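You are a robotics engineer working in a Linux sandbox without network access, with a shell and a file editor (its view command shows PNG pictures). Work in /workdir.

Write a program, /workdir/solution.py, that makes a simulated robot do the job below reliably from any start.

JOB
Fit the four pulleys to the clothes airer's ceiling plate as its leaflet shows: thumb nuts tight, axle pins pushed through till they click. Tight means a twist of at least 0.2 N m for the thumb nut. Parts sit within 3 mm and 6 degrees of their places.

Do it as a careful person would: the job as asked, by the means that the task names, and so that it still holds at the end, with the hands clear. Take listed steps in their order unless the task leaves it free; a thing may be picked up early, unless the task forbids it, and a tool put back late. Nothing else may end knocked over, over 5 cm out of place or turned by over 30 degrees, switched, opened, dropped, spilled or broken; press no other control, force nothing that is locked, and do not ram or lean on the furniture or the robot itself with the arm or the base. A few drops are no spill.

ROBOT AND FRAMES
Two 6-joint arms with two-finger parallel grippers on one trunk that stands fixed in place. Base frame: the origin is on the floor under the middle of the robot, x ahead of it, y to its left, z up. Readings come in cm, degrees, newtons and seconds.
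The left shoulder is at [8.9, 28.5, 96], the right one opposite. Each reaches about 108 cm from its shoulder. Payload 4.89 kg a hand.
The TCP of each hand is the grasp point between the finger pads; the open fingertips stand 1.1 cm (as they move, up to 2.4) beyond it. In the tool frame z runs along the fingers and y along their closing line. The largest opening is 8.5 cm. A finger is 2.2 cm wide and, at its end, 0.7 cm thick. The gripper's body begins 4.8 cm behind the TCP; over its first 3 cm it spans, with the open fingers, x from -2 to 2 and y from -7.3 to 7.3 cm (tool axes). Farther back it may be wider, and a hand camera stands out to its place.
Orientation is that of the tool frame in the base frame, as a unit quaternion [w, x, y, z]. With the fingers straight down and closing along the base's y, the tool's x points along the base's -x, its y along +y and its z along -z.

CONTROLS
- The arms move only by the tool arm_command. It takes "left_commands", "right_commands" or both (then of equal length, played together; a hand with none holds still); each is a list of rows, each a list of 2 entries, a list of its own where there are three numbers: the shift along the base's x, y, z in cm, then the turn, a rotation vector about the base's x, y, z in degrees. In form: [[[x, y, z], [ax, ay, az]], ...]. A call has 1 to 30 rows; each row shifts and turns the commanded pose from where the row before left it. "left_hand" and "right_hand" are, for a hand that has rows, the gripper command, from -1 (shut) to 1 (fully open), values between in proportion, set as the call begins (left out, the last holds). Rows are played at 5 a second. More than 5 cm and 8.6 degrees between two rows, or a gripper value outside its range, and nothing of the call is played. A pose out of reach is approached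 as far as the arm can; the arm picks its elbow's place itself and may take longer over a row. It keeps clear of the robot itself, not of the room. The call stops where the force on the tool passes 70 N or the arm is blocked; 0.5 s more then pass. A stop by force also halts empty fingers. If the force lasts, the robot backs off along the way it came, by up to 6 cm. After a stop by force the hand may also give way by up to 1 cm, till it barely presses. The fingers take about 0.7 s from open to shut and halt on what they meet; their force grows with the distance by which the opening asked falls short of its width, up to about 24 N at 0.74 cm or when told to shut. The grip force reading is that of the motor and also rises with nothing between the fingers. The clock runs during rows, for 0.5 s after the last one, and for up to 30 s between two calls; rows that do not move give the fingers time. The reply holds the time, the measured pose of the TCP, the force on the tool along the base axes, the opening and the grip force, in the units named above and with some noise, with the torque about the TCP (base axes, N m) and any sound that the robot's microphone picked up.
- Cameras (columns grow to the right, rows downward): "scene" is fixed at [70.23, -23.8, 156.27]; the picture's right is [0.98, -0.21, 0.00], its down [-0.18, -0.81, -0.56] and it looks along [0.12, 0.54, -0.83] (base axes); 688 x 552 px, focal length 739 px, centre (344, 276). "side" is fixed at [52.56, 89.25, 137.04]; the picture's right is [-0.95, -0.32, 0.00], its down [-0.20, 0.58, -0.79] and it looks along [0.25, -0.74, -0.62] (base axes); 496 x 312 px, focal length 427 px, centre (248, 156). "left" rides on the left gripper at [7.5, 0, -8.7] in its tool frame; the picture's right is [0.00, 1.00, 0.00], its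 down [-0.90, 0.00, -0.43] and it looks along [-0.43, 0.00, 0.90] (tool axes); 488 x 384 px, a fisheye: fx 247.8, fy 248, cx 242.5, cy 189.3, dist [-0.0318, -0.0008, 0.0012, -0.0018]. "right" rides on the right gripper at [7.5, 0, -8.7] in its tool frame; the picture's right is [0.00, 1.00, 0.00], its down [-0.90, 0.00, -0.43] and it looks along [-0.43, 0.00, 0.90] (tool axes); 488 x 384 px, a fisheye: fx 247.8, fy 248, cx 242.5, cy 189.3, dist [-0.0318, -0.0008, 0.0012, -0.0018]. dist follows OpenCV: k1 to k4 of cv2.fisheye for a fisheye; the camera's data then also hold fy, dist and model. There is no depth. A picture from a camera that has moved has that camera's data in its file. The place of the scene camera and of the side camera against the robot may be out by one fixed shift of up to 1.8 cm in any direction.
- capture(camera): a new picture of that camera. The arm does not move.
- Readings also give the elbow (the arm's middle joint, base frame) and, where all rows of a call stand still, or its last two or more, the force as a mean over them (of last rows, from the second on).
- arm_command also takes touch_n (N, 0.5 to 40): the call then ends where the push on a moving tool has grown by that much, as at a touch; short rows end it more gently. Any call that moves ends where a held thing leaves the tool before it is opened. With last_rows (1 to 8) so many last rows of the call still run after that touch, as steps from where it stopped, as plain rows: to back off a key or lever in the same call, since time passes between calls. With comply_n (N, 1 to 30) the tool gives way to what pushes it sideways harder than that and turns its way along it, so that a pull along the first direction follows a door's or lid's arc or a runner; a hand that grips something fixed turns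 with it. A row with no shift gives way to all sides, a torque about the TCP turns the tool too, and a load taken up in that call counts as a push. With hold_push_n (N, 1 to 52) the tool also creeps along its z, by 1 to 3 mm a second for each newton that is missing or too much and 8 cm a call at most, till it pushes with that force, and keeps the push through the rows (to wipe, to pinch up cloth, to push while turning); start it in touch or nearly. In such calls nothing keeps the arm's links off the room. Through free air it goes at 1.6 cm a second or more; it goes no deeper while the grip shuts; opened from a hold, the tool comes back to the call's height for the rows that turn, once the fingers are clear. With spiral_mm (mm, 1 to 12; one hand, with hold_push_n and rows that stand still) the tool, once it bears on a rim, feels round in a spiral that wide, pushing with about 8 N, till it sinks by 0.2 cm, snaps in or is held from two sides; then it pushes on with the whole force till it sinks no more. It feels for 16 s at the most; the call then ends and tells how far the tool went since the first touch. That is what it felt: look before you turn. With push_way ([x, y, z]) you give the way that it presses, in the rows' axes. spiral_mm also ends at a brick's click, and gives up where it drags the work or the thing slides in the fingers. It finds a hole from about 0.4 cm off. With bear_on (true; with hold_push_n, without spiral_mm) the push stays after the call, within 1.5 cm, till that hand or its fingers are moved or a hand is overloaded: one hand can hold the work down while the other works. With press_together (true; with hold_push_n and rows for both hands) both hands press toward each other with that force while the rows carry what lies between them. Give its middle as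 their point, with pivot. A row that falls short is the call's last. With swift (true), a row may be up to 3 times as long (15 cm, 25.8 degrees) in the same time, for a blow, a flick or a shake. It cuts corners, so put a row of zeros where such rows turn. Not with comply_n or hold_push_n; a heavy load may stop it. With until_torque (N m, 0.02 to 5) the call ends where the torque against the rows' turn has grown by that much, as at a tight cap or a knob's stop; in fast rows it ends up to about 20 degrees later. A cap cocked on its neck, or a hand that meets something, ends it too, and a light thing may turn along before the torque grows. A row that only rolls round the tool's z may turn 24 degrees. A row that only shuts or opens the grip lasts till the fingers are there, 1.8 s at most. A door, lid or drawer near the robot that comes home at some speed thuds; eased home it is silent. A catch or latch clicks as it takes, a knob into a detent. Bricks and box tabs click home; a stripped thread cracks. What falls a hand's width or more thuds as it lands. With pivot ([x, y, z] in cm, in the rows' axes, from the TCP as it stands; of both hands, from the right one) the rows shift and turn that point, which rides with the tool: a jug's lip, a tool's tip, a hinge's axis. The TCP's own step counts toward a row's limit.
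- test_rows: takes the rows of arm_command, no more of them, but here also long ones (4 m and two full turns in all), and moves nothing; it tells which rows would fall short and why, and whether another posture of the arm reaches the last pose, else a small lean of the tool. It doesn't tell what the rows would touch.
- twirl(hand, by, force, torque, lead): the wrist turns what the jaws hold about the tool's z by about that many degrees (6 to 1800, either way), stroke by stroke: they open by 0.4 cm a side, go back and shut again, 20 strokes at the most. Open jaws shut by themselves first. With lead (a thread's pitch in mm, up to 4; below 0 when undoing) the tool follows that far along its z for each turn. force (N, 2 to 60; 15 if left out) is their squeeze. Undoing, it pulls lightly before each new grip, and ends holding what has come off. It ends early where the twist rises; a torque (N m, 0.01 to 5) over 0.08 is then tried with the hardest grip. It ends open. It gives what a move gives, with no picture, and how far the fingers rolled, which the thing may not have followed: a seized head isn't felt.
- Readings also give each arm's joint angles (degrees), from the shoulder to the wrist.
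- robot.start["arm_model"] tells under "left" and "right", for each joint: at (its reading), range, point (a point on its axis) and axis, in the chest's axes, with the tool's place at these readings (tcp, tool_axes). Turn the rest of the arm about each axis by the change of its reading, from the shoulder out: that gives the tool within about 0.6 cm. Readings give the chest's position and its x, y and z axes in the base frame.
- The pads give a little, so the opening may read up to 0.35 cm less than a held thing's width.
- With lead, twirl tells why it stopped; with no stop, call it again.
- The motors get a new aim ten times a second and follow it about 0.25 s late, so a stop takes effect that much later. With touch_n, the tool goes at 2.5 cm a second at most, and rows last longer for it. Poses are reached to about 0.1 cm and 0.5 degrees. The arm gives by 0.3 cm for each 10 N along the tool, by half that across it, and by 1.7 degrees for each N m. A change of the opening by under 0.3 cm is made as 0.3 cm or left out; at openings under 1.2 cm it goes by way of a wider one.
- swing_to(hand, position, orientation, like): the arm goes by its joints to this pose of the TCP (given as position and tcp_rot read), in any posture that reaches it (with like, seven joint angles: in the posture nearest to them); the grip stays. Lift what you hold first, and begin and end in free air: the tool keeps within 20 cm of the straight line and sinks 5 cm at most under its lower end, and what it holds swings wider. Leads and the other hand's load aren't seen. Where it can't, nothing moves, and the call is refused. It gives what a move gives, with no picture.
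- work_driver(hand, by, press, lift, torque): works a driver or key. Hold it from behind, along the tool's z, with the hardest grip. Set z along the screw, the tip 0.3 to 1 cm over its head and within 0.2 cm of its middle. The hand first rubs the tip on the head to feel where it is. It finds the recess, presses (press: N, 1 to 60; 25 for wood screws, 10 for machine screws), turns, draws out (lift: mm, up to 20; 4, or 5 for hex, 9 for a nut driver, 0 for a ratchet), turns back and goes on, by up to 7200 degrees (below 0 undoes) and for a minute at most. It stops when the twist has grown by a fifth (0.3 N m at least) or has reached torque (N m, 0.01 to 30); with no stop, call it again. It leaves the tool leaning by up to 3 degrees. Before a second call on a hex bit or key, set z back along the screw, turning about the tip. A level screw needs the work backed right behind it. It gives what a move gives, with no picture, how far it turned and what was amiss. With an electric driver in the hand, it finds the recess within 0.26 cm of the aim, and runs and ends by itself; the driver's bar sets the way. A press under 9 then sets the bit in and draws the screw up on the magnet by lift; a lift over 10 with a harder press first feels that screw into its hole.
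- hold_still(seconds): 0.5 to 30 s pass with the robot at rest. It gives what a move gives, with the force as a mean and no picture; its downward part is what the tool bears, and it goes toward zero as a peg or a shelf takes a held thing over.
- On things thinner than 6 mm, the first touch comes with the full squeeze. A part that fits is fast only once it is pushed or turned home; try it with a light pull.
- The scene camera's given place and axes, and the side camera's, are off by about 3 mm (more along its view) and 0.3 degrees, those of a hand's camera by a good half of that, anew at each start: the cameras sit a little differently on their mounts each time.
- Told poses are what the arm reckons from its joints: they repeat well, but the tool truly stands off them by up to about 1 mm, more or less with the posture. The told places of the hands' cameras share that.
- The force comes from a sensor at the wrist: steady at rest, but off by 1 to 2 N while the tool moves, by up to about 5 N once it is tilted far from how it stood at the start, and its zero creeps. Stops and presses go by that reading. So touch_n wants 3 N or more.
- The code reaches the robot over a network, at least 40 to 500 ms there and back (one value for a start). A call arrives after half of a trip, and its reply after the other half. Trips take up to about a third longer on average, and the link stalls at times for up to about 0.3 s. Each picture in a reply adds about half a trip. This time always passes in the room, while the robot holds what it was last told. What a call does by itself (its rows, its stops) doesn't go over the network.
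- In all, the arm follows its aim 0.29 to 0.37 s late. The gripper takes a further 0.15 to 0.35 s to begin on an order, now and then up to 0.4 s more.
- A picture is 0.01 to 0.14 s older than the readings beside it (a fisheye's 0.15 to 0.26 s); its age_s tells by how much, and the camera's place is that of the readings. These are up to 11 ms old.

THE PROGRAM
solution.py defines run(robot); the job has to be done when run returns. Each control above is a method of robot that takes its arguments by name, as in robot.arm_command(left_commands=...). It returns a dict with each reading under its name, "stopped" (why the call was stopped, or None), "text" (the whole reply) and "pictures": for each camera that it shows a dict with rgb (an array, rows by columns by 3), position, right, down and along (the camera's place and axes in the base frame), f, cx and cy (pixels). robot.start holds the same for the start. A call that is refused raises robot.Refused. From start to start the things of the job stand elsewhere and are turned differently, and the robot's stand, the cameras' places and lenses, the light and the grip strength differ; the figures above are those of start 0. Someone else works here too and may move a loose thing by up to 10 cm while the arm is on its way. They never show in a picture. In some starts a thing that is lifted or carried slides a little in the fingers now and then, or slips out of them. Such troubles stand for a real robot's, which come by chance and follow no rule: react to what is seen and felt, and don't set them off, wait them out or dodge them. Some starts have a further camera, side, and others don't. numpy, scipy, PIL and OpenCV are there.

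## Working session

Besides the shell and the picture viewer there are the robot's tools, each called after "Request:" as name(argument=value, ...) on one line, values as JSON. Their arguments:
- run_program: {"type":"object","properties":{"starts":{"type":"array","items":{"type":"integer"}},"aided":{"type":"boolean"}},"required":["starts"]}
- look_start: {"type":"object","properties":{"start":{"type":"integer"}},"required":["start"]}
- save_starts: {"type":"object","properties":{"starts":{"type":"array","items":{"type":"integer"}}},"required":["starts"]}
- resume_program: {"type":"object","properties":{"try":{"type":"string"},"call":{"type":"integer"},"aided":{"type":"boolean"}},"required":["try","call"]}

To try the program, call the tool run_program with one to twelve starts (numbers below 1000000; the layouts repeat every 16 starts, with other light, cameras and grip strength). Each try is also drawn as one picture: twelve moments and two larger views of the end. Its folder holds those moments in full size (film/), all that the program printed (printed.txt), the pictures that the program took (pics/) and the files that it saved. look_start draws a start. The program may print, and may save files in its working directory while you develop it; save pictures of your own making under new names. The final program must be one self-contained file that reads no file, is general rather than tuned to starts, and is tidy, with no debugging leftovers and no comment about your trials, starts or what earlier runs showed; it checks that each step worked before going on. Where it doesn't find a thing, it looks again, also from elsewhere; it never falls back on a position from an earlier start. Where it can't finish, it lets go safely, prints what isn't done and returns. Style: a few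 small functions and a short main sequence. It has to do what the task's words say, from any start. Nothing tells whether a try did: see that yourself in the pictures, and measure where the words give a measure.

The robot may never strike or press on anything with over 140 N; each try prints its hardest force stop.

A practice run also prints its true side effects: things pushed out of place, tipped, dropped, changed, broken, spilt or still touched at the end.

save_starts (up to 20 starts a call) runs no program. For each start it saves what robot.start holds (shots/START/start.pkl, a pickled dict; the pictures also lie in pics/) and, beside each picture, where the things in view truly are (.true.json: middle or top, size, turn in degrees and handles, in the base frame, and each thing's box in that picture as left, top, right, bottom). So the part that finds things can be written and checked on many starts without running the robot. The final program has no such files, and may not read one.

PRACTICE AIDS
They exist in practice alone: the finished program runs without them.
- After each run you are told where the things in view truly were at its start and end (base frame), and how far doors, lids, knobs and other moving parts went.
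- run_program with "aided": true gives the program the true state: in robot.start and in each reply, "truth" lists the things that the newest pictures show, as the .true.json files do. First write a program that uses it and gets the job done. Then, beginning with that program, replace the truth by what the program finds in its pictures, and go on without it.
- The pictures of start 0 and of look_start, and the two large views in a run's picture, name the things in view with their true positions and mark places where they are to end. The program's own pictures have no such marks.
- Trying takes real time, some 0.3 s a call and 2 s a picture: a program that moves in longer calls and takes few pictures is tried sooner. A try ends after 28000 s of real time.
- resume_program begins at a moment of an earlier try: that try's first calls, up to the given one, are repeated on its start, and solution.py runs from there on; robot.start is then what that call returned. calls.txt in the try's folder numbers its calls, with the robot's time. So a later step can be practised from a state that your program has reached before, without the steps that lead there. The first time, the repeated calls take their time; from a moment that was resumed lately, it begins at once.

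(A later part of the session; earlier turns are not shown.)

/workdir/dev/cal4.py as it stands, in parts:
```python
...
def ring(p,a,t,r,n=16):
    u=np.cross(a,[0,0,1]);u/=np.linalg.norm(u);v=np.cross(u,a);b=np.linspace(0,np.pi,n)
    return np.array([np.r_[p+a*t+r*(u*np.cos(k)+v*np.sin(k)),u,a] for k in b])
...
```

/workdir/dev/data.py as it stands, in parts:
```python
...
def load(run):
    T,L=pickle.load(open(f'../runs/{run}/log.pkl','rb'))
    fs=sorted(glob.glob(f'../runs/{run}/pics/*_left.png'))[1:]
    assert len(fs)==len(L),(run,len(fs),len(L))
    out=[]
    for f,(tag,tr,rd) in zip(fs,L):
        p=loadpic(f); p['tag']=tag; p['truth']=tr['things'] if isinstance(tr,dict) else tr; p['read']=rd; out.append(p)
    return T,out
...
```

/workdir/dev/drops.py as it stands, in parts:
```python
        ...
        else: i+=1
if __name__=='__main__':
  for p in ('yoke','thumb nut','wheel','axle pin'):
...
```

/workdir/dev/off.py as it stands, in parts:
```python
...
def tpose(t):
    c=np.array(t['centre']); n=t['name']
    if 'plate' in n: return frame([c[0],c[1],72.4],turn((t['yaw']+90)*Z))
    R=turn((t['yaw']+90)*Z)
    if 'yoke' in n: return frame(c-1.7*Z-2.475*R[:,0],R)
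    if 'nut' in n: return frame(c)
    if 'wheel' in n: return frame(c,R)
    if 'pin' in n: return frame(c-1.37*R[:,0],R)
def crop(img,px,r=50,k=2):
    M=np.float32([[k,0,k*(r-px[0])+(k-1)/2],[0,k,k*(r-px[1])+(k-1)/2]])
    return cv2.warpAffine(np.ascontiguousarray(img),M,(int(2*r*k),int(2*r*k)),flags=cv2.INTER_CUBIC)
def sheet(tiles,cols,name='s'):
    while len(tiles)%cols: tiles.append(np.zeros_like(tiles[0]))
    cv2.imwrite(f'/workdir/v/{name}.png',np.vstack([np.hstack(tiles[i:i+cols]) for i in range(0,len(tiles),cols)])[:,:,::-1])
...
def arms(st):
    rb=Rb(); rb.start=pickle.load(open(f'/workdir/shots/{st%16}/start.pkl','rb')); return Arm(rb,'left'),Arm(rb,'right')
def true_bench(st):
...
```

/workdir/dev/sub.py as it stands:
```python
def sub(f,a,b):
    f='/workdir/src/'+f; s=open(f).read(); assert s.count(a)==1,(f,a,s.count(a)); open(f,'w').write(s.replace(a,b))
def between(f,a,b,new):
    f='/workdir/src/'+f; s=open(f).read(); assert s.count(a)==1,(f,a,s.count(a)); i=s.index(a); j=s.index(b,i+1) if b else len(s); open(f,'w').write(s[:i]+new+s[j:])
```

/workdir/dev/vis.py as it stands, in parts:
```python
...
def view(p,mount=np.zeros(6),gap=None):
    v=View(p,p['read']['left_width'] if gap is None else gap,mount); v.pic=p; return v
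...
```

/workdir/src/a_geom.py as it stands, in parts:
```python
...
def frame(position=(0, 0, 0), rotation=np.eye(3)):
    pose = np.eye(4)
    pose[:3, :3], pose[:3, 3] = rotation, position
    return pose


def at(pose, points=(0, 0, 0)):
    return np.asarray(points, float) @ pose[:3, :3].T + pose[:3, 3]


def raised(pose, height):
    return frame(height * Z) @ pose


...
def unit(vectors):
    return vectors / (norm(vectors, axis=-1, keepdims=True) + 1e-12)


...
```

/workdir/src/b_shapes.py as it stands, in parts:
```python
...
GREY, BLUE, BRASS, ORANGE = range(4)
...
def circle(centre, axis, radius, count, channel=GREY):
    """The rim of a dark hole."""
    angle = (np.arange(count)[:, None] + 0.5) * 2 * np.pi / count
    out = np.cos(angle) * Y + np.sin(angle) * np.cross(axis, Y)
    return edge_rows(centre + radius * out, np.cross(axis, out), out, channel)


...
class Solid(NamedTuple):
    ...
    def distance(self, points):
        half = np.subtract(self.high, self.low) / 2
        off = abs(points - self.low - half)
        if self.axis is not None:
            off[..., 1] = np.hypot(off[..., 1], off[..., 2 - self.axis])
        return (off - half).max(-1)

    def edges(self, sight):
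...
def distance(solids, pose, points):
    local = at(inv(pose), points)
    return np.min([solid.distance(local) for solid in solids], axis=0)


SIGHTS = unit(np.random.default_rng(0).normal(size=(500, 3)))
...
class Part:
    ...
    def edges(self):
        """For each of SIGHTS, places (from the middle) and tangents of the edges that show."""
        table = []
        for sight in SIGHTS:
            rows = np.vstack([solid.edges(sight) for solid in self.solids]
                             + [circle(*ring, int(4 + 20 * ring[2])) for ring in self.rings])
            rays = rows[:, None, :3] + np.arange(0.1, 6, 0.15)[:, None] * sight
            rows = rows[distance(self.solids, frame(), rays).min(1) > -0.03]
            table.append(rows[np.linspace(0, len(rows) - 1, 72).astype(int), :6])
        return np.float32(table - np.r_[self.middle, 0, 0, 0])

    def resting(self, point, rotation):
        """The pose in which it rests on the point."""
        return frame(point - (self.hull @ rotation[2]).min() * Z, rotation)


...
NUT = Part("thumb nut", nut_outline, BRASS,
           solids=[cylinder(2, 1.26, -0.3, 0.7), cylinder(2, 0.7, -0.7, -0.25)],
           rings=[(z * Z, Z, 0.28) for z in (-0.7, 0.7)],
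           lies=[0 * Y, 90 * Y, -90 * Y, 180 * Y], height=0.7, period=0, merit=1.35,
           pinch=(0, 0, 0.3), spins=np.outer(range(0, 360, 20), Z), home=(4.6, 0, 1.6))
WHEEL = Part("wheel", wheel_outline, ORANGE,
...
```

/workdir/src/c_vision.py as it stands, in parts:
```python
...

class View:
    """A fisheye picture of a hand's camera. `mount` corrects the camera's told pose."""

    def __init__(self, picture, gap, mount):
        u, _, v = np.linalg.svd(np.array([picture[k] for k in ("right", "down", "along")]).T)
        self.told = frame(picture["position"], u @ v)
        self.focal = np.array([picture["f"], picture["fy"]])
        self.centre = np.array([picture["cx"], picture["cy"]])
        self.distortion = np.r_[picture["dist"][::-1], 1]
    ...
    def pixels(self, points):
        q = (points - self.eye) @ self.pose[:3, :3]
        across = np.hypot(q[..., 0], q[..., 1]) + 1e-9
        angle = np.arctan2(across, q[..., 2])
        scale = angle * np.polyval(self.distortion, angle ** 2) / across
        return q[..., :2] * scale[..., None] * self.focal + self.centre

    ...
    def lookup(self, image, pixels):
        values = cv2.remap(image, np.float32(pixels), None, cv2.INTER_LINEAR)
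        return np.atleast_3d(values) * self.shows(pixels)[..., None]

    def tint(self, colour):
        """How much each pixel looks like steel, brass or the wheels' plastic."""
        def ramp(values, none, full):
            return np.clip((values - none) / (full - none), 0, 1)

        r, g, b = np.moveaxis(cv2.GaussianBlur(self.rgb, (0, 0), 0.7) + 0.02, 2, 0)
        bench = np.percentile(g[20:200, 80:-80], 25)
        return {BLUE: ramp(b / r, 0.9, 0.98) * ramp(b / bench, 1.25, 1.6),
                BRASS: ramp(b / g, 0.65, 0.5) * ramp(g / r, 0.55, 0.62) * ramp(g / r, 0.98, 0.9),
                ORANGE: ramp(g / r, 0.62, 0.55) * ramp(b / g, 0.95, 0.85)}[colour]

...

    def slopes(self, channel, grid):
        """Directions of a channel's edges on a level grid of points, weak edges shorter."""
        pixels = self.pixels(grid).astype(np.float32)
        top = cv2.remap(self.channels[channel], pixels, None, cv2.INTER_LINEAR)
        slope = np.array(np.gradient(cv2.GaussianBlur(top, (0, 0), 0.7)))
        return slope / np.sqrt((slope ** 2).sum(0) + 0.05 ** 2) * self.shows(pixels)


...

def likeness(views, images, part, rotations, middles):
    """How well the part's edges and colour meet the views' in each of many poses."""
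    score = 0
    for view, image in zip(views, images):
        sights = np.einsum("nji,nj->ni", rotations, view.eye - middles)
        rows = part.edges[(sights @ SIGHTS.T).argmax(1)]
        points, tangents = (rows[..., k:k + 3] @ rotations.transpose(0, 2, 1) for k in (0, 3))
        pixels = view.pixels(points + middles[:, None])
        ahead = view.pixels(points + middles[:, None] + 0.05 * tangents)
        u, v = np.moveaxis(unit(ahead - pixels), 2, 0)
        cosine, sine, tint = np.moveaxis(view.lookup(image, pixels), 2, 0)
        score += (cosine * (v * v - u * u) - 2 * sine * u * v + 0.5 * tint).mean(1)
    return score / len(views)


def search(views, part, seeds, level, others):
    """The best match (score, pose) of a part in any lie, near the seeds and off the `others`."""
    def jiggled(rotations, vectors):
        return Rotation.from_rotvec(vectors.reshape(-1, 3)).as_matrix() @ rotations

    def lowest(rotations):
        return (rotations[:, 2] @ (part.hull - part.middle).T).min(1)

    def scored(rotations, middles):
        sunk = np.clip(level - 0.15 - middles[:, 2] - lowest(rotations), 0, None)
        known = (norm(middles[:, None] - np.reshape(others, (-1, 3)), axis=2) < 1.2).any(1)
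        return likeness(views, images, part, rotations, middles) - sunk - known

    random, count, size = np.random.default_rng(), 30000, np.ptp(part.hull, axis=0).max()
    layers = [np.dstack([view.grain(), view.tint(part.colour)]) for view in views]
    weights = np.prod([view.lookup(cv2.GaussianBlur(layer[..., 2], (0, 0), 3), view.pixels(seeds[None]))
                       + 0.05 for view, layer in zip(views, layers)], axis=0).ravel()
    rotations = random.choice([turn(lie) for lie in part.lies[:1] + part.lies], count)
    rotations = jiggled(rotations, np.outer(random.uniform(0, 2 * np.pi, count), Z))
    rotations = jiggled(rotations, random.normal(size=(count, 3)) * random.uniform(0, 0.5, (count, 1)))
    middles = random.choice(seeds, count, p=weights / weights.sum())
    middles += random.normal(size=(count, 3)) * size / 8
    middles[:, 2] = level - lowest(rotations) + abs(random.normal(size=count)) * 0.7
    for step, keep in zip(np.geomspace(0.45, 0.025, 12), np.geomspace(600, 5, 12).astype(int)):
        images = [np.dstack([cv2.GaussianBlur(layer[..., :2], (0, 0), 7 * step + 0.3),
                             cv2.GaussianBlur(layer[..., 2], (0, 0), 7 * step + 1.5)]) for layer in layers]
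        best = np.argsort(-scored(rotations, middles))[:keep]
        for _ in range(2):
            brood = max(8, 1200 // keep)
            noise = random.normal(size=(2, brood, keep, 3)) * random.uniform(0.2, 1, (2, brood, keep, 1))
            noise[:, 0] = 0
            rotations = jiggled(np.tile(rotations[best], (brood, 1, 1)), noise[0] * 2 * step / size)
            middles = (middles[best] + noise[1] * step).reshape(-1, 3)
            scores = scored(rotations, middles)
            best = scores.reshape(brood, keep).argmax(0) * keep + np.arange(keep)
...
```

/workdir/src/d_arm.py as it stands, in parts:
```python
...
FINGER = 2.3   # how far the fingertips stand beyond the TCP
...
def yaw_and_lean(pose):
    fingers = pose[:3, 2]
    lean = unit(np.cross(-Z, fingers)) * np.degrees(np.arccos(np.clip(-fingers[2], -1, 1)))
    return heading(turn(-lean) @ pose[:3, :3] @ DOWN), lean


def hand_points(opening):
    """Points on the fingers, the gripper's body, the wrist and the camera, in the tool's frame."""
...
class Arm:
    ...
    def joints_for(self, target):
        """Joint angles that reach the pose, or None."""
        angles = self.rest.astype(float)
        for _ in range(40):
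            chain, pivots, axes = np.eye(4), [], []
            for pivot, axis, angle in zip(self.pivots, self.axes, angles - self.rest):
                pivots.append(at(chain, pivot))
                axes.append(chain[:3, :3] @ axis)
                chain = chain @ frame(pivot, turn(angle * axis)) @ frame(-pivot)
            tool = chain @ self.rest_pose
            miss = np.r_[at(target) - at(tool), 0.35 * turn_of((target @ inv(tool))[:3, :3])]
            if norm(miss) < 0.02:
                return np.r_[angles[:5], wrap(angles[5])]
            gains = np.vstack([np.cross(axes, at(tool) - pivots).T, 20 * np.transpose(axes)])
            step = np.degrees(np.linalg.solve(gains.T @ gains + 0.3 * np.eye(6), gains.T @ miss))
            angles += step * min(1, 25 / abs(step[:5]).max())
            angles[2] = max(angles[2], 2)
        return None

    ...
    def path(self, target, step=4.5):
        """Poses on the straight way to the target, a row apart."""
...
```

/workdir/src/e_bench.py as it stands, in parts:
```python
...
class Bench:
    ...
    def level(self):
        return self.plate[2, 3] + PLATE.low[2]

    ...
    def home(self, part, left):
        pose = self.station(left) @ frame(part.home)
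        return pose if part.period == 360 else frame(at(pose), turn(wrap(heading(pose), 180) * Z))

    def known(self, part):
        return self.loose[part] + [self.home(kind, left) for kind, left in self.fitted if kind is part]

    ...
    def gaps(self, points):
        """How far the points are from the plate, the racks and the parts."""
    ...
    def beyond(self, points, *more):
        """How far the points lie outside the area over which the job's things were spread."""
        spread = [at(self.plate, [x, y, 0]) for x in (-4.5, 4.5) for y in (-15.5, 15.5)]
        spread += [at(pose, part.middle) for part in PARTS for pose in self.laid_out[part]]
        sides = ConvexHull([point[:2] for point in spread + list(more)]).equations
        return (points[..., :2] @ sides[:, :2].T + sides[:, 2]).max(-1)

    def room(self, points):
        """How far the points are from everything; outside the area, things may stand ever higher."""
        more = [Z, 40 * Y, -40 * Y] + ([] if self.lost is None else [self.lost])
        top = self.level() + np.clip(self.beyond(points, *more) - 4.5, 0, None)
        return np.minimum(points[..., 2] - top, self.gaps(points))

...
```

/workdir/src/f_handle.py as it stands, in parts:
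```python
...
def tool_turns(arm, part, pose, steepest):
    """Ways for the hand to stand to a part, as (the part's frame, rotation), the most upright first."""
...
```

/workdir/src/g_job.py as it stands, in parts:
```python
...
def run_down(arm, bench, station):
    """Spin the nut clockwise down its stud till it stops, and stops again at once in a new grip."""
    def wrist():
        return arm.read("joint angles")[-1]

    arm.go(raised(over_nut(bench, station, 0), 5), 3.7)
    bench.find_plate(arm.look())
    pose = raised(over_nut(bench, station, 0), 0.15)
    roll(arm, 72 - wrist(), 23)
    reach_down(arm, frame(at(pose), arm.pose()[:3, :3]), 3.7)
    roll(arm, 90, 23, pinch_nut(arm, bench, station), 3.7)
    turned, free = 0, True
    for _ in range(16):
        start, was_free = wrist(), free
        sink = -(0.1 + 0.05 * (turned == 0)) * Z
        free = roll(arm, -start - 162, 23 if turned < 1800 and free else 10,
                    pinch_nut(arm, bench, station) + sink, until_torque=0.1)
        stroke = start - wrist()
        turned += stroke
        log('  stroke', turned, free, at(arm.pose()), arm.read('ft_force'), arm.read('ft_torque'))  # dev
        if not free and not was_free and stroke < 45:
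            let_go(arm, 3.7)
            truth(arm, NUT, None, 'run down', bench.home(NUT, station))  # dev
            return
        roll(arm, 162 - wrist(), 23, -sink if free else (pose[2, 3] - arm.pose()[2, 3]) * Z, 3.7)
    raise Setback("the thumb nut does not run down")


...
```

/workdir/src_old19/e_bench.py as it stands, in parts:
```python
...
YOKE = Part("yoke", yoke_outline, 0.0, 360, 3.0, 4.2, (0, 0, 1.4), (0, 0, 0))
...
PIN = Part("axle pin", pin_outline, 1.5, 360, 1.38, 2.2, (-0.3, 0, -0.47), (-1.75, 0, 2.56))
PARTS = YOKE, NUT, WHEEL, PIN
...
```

```bash
cd /workdir/dev; python - <<'E'
from sub import *
sub('e_bench.py','np.clip(self.beyond(points, *more) - 4.5, 0, None)','1.5 * np.clip(self.beyond(points, *more) - 6, 0, None)')
E
(python u2.py 0 > /tmp/a 2>&1 & python u2.py 1 > /tmp/b 2>&1; wait; cat /tmp/a /tmp/b) | grep "^[059] "
cat > u3.py <<'E'
from off import *
sys.path.insert(0,'.')
from drops import rows as DROPS
_S={}
def samples(st):
    if st not in _S: _S[st]=pickle.load(open(f'/workdir/runs/019_start{st}/samples.pkl','rb'))
    return _S[st]
def things(s):
    T=s['truth']; return T['things'] if isinstance(T,dict) else T
def dropped(st,i):
    S=samples(st); s=S[i]; w=s['extra']['where']
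    old=[t['centre'] for t in things(S[i-1]) if s['part'] in t['name'] and t['centre'][2]<77]
    c=[t for t in things(s) if s['part'] in t['name']]
    new=[t for t in c if all(np.linalg.norm(np.subtract(t['centre'],o))>0.25 for o in old)] or c
    return min(new,key=lambda t:np.linalg.norm(w[:2]-t['centre'][:2]))
NAMED={p.name:p for p in PARTS}
def case(st,i):
    S=samples(st)[i:i+3]; t=dropped(st,i); part=NAMED[S[0]['part']]
    views=[View(s['picture'],s['width'],s['mount']) for s in S]
    b=true_bench(st); b.plate=S[0]['extra']['plate']; seen={}
    for s in S:
        for o in things(s): seen[tuple(np.round(o['centre']))]=o
    for p in PARTS:
        b.loose[p]=[tpose(o) for o in seen.values() if p.name in o['name'] and norm(np.subtract(o['centre'],t['centre']))>0.3]
    p=min(b.laid_out[PIN],key=lambda p:p[1,3])
    return S,t,part,views,b
def find(views,part,b,centre,reach,more=[]):
    ticks=np.arange(-reach,reach,0.3)
    seeds=np.array(list(product(ticks,ticks,(0.6,1.4,2.2))))+np.r_[centre[:2],b.level()]
    seeds=seeds[b.gaps(seeds)>0]
    return search(views,part,seeds,b.level(),[at(p,part.middle) for p in b.known(part)]+more)
def overlay(s,view,part,pose,c,label):
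    px=view.pixels(np.array(c)); r=52 if part is YOKE else 35
    im=crop(s['picture']['rgb'],px,r,104/r); im=(255*(im/255)**0.75).astype(np.uint8); f=104/r
    rows=part.edges[(at(inv(pose),view.eye)@SIGHTS.T).argmax()]
    for p in (view.pixels(at(pose,rows[:,:3]+part.middle))-px+r)*f: cv2.circle(im,(int(p[0]*16),int(p[1]*16)),16,(0,255,0),-1,cv2.LINE_AA,4)
    cv2.putText(im,label,(2,12),0,0.45,(255,255,0)); return im
if __name__=='__main__':
    out=[]
    for r in DROPS[int(sys.argv[1])::2]:
        if len(sys.argv)>2 and r[0] not in sys.argv[2:]: continue
        st,i=int(r[3]),r[4]; S,t,part,views,b=case(st,i)
        if t['centre'][2]<70: continue
        c=S[0]['extra']['where']
        if norm(c[:2]-t['centre'][:2])>6: c=np.array(t['centre'])+[3,-3,0]
        t0=time.time(); sc,pose=find(views,part,b,c,8); dt=time.time()-t0
        mid=at(pose,part.middle)
        sc0,pose0=find(views,part,b,c,8,[np.array(t['centre'])+d for d in ([0,0,0],[1,0,0],[-1,0,0],[0,1,0],[0,-1,0])])
        out.append(dict(key=f'{st-200}.{i}',part=part.name,sc=sc,pose=pose,err=mid-t['centre'],t=t,sc0=sc0,d0=norm(at(pose0,part.middle)-t['centre']),dt=dt))
        pickle.dump(out,open(f'/tmp/u3_{sys.argv[1]}.pkl','wb'))
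E
export OMP_NUM_THREADS=1; (timeout 560 python u3.py 0 wheel "axle pin" > /tmp/a 2>&1 & timeout 560 python u3.py 1 wheel "axle pin" > /tmp/b 2>&1; wait; cat /tmp/a /tmp/b)
```

```text
0 23/0>3 -6/0>4 -20/5>3 -29/0>3 | -19/0>4 -19/0>4 -19/0>4 -19/25>4o[5s] | -2/0>4 -2/0>4 -2/0>4 -2/0>4 | 2/0>4 2/0>4 2/0>4 2/0>4 | 5
5 170/0>1 -14/0>-178 3/0>-178 -18/0>-178 | -19/0>1 -40/0>1 -19/30>1o[5s] MOVE([105.  -4.] right None)[24s] | -5/0>1 -5/0>1 -5/0>1 -5/0>1 | 177/0>1 MOVE([68. 22.] left (0, array([73.5, 16. , 72.7]))) -3/0>-178 -3/0>-178 | 31
9 9/0>11 -9/0>11 0/0>11 -28/0>10 | -40/0>10o -19/0>11 -40/0>10 -40/0>10 | 0/0>11 0/0>11 0/0>11 0/0>11 | 1/0>11 1/0>11 1/0>11 1/0>11 | 0
```

```bash
cd /workdir/dev; cat > u3r.py <<'E'
import pickle,numpy as np,sys
np.set_printoptions(suppress=True,precision=1)
R=sum((pickle.load(open(f'/tmp/u3_{i}.pkl','rb')) for i in (0,1)),[])
for name in ('yoke','thumb nut','wheel','axle pin'):
    Q=[r for r in R if r['part']==name]
    if not Q: continue
    def tilt(r):
        p=r['pose']; a=np.degrees(np.arccos(p[2,2 if 'nut' in name else 0])); t=r['t']['tilt']
        return min(abs(a-t),abs(180-a-t)) if name!='thumb nut' else abs(a-t)
    ok=[r for r in Q if np.linalg.norm(r['err'])<.45 and tilt(r)<12]
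    print(name,len(ok),'/',len(Q),'dt',round(np.mean([r['dt'] for r in Q]),1),'err max',np.abs([r['err'] for r in ok]).max(0),'mean',np.mean([r['err'] for r in ok],axis=0).round(2),'tilt',round(max(map(tilt,ok)),1))
    print('  scores',np.sort([r['sc'] for r in ok]).round(2).tolist()[:10],' none:',np.sort([r['sc0'] for r in Q if r['d0']>2.5])[::-1].round(2).tolist()[:8])
    for r in Q:
        if not any(r is o for o in ok): print('  BAD',r['key'],round(r['sc'],2),r['err'],round(tilt(r)),r['t']['tilt'],r['t']['foot_top_z'])
E
python u3r.py; python - <<'E'
from off import *
L,R=arms(5); b=true_bench(5); pose=max(b.loose[NUT],key=lambda p:p[0,3]); goal=b.home(NUT,-10.8)
for facing,rot in tool_turns(R,NUT,pose,60):
    y,l=yaw_and_lean(frame(rotation=rot))
    if facing[0,0]>0 and abs(y)>120 and norm(l)>44 and l[1]<0:
        tool=frame(at(facing,NUT.pinch),rot)@frame((0.6,0,.6-FINGER))
        print(round(y),round(norm(l)),R.joints_for(tool),R.joints_for(raised(tool,7)),round(b.room(at(tool,hand_points(3.7))).min(),2))
print(R.ranges)
E
```

```text
wheel 33 / 33 dt 4.5 err max [0.2 0.2 0.2] mean [ 0.1 -0.   0. ] tilt 7.8
  scores [0.65, 0.67, 0.71, 0.72, 0.73, 0.73, 0.74, 0.74, 0.74, 0.75]  none: [0.73, 0.7, 0.7, 0.7, 0.66, 0.64, 0.64, 0.63]
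axle pin 7 / 32 dt 4.5 err max [0.1 0.1 0.1] mean [ 0.1 -0.   0.1] tilt 4.8
  scores [0.56, 0.58, 0.59, 0.6, 0.62, 0.65, 0.74]  none: [0.7, 0.67, 0.66, 0.66, 0.66, 0.65, 0.64, 0.64]
  BAD 24.7 0.63 [-10.1   0.7   0.5] 25 90 [72.8, 74.2]
  BAD 26.9 0.62 [-10.6  -0.1   0. ] 36 90 [72.6, 74.4]
  BAD 27.11 0.55 [-12.6   2.5   1.2] 59 90 [72.5, 74.5]
  BAD 28.4 0.65 [-11.4   1.8   0.3] 43 90 [72.8, 74.2]
  BAD 28.12 0.63 [-11.8   2.6   1.8] 48 90 [72.7, 74.3]
  BAD 29.3 0.63 [-10.8   1.    0.1] 32 90 [72.8, 74.2]
  BAD 30.8 0.69 [ 5.5  1.2 -0.7] 2 90 [72.8, 74.2]
  BAD 31.9 0.64 [-10.8   1.6   0.9] 38 90 [72.8, 74.2]
  BAD 32.7 0.66 [-10.    3.2   0.3] 22 90 [72.7, 74.3]
  BAD 33.9 0.63 [-11.1  -2.8  -0. ] 32 90 [72.6, 74.4]
  BAD 34.3 0.57 [-6.5 -5.1 -1.5] 4 90 [74.1, 75.9]
  BAD 35.9 0.64 [ 2.8 -3.4 -0.4] 26 90 [72.8, 74.2]
  BAD 24.11 0.63 [-11.1   1.9   2.5] 50 90 [72.6, 74.4]
  BAD 25.3 0.61 [-13.    6.4   0.7] 43 90 [72.6, 74.4]
  BAD 25.11 0.6 [-12.2  -1.4   0.2] 53 90 [72.8, 74.2]
  BAD 26.5 0.63 [-10.3   0.9   0.4] 26 90 [72.8, 74.2]
  BAD 28.8 0.54 [ -1.8 -10.   -0.1] 0 90 [72.8, 74.2]
  BAD 30.4 0.66 [-9.9  4.   0. ] 21 90 [72.8, 74.2]
  BAD 30.12 0.64 [-10.3   3.1  -0.1] 24 90 [72.8, 74.2]
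  BAD 31.5 0.64 [-10.7   0.5   0. ] 31 90 [72.8, 74.2]
  BAD 32.11 0.66 [-10.2  -1.    0. ] 26 90 [72.8, 74.2]
  BAD 33.5 0.63 [-11.8   0.4   1.1] 36 93 [71.9, 73.7]
  BAD 34.7 0.63 [-10.9  -0.1  -0.1] 35 90 [72.6, 74.4]
  BAD 35.5 0.65 [-12.2   4.5   0.9] 64 90 [72.6, 74.4]
  BAD 35.13 0.64 [-12.3   5.5   1.3] 68 90 [72.6, 74.4]
120 45 None None 0.22
140 45 None None 0.22
160 45 None None 0.22
-120 45 None None -0.15
180 45 None [  16.66   86.45   13.52  143.73  101.69 -168.07] 0.22
-140 45 [  8.75  90.69  14.42 145.63  68.48 156.76] [  8.75  83.    20.15 143.66  68.48 156.76] 0.22
-160 45 [ 12.6   88.58  19.75 153.08  84.77 174.73] [ 12.6   81.23  24.69 150.67  84.77 174.73] 0.22
120 50 None None 0.23
140 50 None None 0.23
160 50 None None 0.23
-120 50 None None -1.68
180 50 [  16.95   94.13   11.13  154.    102.89 -168.93] [  16.95   85.02   19.86  153.62  102.9  -168.93] 0.23
-140 50 [  8.21  89.87  19.61 154.84  66.2  158.26] [  8.21  82.09  25.46 152.92  66.2  158.26] -0.27
-160 50 [ 12.46  88.16  24.12 162.02  84.22 175.12] [ 12.46  80.6   29.45 159.79  84.22 175.12] 0.23
120 55 None None 0.25
140 55 None None 0.25
160 55 None None 0.25
-120 55 None None -4.26
180 55 [  17.23   94.75   13.34  161.84  104.03 -169.93] [  17.23   85.29   22.82  161.86  104.03 -169.93] 0.25
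-140 55 [  7.71  90.73  21.43 162.51  64.04 160.06] [  7.71  82.46  28.32 161.13  64.04 160.06] -0.93
-160 55 [ 12.34  88.9   26.16 169.81  83.72 175.57] [ 12.34  81.    32.2  167.94  83.72 175.57] 0.25
120 60 None None 0.27
140 60 None None 0.27
160 60 None None 0.27
-120 60 None None -6.77
180 60 [  17.48   96.96   12.26  168.03  105.07 -171.07] [  17.48   86.59   23.69  169.09  105.07 -171.07] 0.27
-140 60 [  7.25  92.69  21.01 169.22  62.06 162.16] [  7.25  83.86  29.09 168.48  62.06 162.16] -1.58
-160 60 [ 12.22  90.59  26.26 176.61  83.26 176.08] [ 12.22  82.18  33.4  175.34  83.26 176.08] 0.27
[[-170.  170.]
 [ -95.  112.]
 [   2.  164.]
 [ -66.  273.]
 [-170.  170.]
 [-175.  175.]]
```

```bash
cd /workdir/dev; python - <<'E'
from sub import *
sub('b_shapes.py','spins=np.outer(range(0, 360, 20), Z)','spins=np.outer(range(0, 360, 10), Z)')
sub('d_arm.py','for _ in range(40):','for _ in range(16):')
between('b_shapes.py','''        """For each of SIGHTS''','    def resting','''        """For each of SIGHTS, the edges that show: place from the middle, tangent, and the side
        of the tangent on which the part lies (0: on both)."""
        def covered(points, start):
            rays = points[:, None] + np.arange(start, 6, 0.15)[:, None] * sight
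            return distance(self.solids, frame(), rays).min(1) < -0.03

        table = []
        for sight in SIGHTS:
            rows = np.vstack([solid.edges(sight) for solid in self.solids]
                             + [circle(*ring, int(4 + 20 * ring[2])) for ring in self.rings])
            rows = rows[~covered(rows[:, :3], 0.1)]
            places, tangents = np.hsplit(rows[np.linspace(0, len(rows) - 1, 72).astype(int), :6], 2)
            aside = 0.22 * unit(np.cross(tangents, sight))
            sides = 1.0 * covered(places + aside, -6) - covered(places - aside, -6)
            table.append(np.c_[places - self.middle, tangents, sides])
        return np.float32(table)

''')
between('c_vision.py','def likeness','def search','''def likeness(views, images, part, rotations, middles):
    """How well the part's edges and colour meet the views' in each of many poses."""
    score = 0
    for view, image in zip(views, images):
        sights = np.einsum("nji,nj->ni", rotations, view.eye - middles)
        rows = part.edges[(sights @ SIGHTS.T).argmax(1)]
        points, tangents = (rows[..., k:k + 3] @ rotations.transpose(0, 2, 1) for k in (0, 3))
        pixels = view.pixels(points + middles[:, None])
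        ahead = view.pixels(points + middles[:, None] + 0.05 * tangents)
        u, v = np.moveaxis(unit(ahead - pixels), 2, 0)
        cosine, sine, rise_u, rise_v, tint = np.moveaxis(view.lookup(image, pixels), 2, 0)
        score += (cosine * (v * v - u * u) - 2 * sine * u * v + WT * tint
                  + WS * rows[..., 6] * (rise_v * u - rise_u * v)).mean(1)
    return score / len(views)
WT, WS = 0.3, 0.6  # dev


''')
sub('c_vision.py','''    layers = [np.dstack([view.grain(), view.tint(part.colour)]) for view in views]
    weights = np.prod([view.lookup(cv2.GaussianBlur(layer[..., 2], (0, 0), 3), view.pixels(seeds[None]))
                       + 0.05 for view, layer in zip(views, layers)], axis=0).ravel()
''','''    layers = [view.layers(part.colour) for view in views]
    patches = [blur(layer[..., 4], 3) * (1 - blur(layer[..., 4], 5 * size)) for layer in layers]
    weights = np.prod([view.lookup(patch, view.pixels(seeds[None])) + 0.03
                       for view, patch in zip(views, patches)], axis=0).ravel()
''')
sub('c_vision.py','''        images = [np.dstack([cv2.GaussianBlur(layer[..., :2], (0, 0), 7 * step + 0.3),
                             cv2.GaussianBlur(layer[..., 2], (0, 0), 7 * step + 1.5)]) for layer in layers]
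''','''        images = [blur(layer, 7 * step + 0.3) for layer in layers]
''')
between('c_vision.py','    def tint(self','    def slopes','''    def layers(self, colour):
        """For each pixel: the edge's direction (cosine and sine of twice its angle), the way in
        which it gets more like the colour (steel, brass, the wheels' plastic), and how like it is."""
        def ramp(values, none, full):
            return np.clip((values - none) / (full - none), 0, 1)

        r, g, b = np.moveaxis(blur(self.rgb, 0.7) + 0.02, 2, 0)
        tint = {BLUE: ramp(b / r, 0.9, 0.98) * ramp(b / np.percentile(g[20:200, 80:-80], 25), 1.25, 1.6),
                BRASS: ramp(b / g, 0.65, 0.5) * ramp(g / r, 0.55, 0.62) * ramp(g / r, 0.98, 0.9),
                ORANGE: ramp(g / r, 0.62, 0.55) * ramp(b / g, 0.95, 0.85)}[colour]
        tint = blur(tint, 1.5)
        rise = np.dstack(np.gradient(tint)[::-1])
        dy, dx = np.gradient(blur(np.sqrt(self.rgb), 0.7), axis=(0, 1))
        grain = np.dstack([(dx * dx - dy * dy).sum(2), (2 * dx * dy).sum(2)])
        return np.dstack([grain / ((dx * dx + dy * dy).sum(2, keepdims=True) + 0.04 ** 2),
                          rise / np.sqrt((rise ** 2).sum(2, keepdims=True) + 0.1 ** 2), tint])

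''')
sub('c_vision.py','class View:','''def blur(image, sigma):
    return cv2.GaussianBlur(image, (0, 0), sigma)


class View:''')
sub('c_vision.py','cv2.GaussianBlur(top, (0, 0), 0.7)','blur(top, 0.7)')
E
python - <<'E'
from u3 import *
tiles=[]
for st,i in ((224,7),(230,8),(228,8),(233,5),(227,15),(224,19)):
    S,t,part,views,b=case(st,i); c=np.array(t['centre'])
    sc,pose=find(views,part,b,c,1); print(st,i,sc,at(pose,part.middle)-c)
    im=[v.layers(part.colour) for v in views]
    for w in ((0,0),(1,0),(0,1)):
        import off; off.WT,off.WS=w; print(likeness(views,im,part,pose[None,:3,:3],at(pose,part.middle)[None]),end=' ')
    off.WT,off.WS=.3,.6
    for s,v,l in list(zip(S,views,im))[:2]:
        tiles.append(overlay(s,v,part,pose,c,f'{st}.{i}'))
    tiles.append(crop(np.uint8(np.dstack([im[0][...,4]]*3)*255),views[0].pixels(c),35,104/35))
sheet(tiles,6)
E
```

```text
224 7 0.7475998511976312 [-0.07  0.02  0.12]
[0.49] [0.71] [0.84] 230 8 0.7635972568516763 [0.05 0.05 0.04]
[0.51] [0.71] [0.87] 228 8 0.620543059867322 [-0.12  0.04 -0.04]
[0.43] [0.59] [0.71] 233 5 0.7232260963594203 [ 0.1  -0.05  0.09]
[0.47] [0.69] [0.82] 227 15 1.0888836734245968 [ 0.1   0.01 -0.13]
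[0.59] [1.15] [1.18] 224 19 0.9859110038650677 [0.03 0.01 0.14]
[0.57] [1.02] [1.07] 
```

View /workdir/v/s.png

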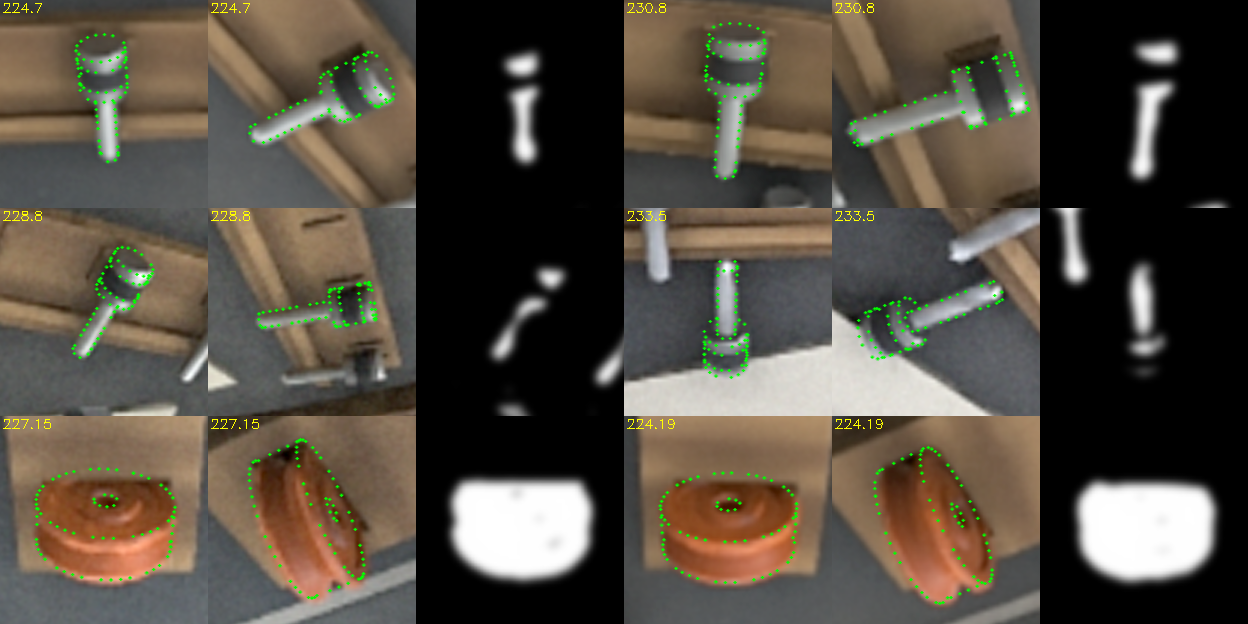

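```bash
cd /workdir/dev; export OMP_NUM_THREADS=1; python u3.py 0 > /tmp/a 2>&1 & python u3.py 1 > /tmp/b 2>&1; wait; cat /tmp/a /tmp/b; python u3r.py
```

```text
Still running in the background as job /tmp/bash_jobs.1000/831c0e9a2ede (pid 5163).
```

```bash
cat /tmp/bash_jobs.1000/831c0e9a2ede/stdout /tmp/bash_jobs.1000/831c0e9a2ede/stderr | cut -c1-220
```

```text
yoke 36 / 36 dt 5.1 err max [0.1 0.2 0.2] mean [ 0. -0.  0.] tilt 1.0
  scores [0.65, 0.72, 0.74, 0.74, 0.76, 0.76, 0.77, 0.77, 0.78, 0.79]  none: [0.73, 0.68, 0.67, 0.61, 0.59, 0.59, 0.59, 0.58]
thumb nut 27 / 30 dt 4.8 err max [0.1 0.2 0.2] mean [ 0. -0.  0.] tilt 7.3
  scores [0.94, 1.01, 1.05, 1.07, 1.07, 1.12, 1.14, 1.17, 1.2, 1.29]  none: [0.87, 0.84, 0.76, 0.74, 0.72, 0.71, 0.68, 0.64]
  BAD 26.25 1.13 [ 0.1 -0.1 -0.3] 143 171 [72.3, 74.2]
  BAD 25.35 1.2 [ 0.1  0.1 -0.3] 172 180 [72.4, 73.8]
  BAD 33.29 1.23 [ 0.1 -0.1 -0.3] 156 168 [72.0, 73.9]
wheel 33 / 33 dt 4.7 err max [0.2 0.2 0.2] mean [ 0.1 -0.   0. ] tilt 7.6
  scores [0.77, 0.8, 0.85, 0.85, 0.86, 0.87, 0.88, 0.89, 0.89, 0.9]  none: [0.87, 0.79, 0.76, 0.76, 0.75, 0.75, 0.73, 0.72]
axle pin 19 / 32 dt 4.8 err max [0.2 0.2 0.2] mean [-0.  -0.   0.1] tilt 4.5
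  scores [0.69, 0.69, 0.7, 0.7, 0.72, 0.72, 0.72, 0.73, 0.74, 0.74]  none: [0.87, 0.85, 0.83, 0.83, 0.81, 0.81, 0.78, 0.76]
  BAD 26.9 0.55 [-9.9 -3.9  0.9] 38 90 [72.6, 74.4]
  BAD 28.12 0.6 [-10.5  -3.7   0.3] 34 90 [72.7, 74.3]
  BAD 29.3 0.52 [-10.4   1.2   1.1] 51 90 [72.8, 74.2]
  BAD 30.8 0.87 [ 5.5  1.2 -0.7] 2 90 [72.8, 74.2]
  BAD 32.7 0.82 [ 0.1 -4.9  0.1] 0 90 [72.7, 74.3]
  BAD 33.9 0.55 [-10.3  -5.1   1.4] 34 90 [72.6, 74.4]
  BAD 34.3 0.72 [-6.4 -5.1 -1.5] 4 90 [74.1, 75.9]
  BAD 35.9 0.81 [ 2.9 -3.4 -0.4] 25 90 [72.8, 74.2]
  BAD 26.5 0.53 [-10.1  -2.5   1.4] 38 90 [72.8, 74.2]
  BAD 28.8 0.7 [ -1.8 -10.   -0.1] 0 90 [72.8, 74.2]
  BAD 30.4 0.8 [-0.6 -5.   0. ] 2 90 [72.8, 74.2]
  BAD 30.12 0.85 [ 4.8 -3.8 -0.8] 3 90 [72.8, 74.2]
  BAD 35.13 0.84 [ 2.9 -3.3 -0.4] 25 90 [72.6, 74.4]
```

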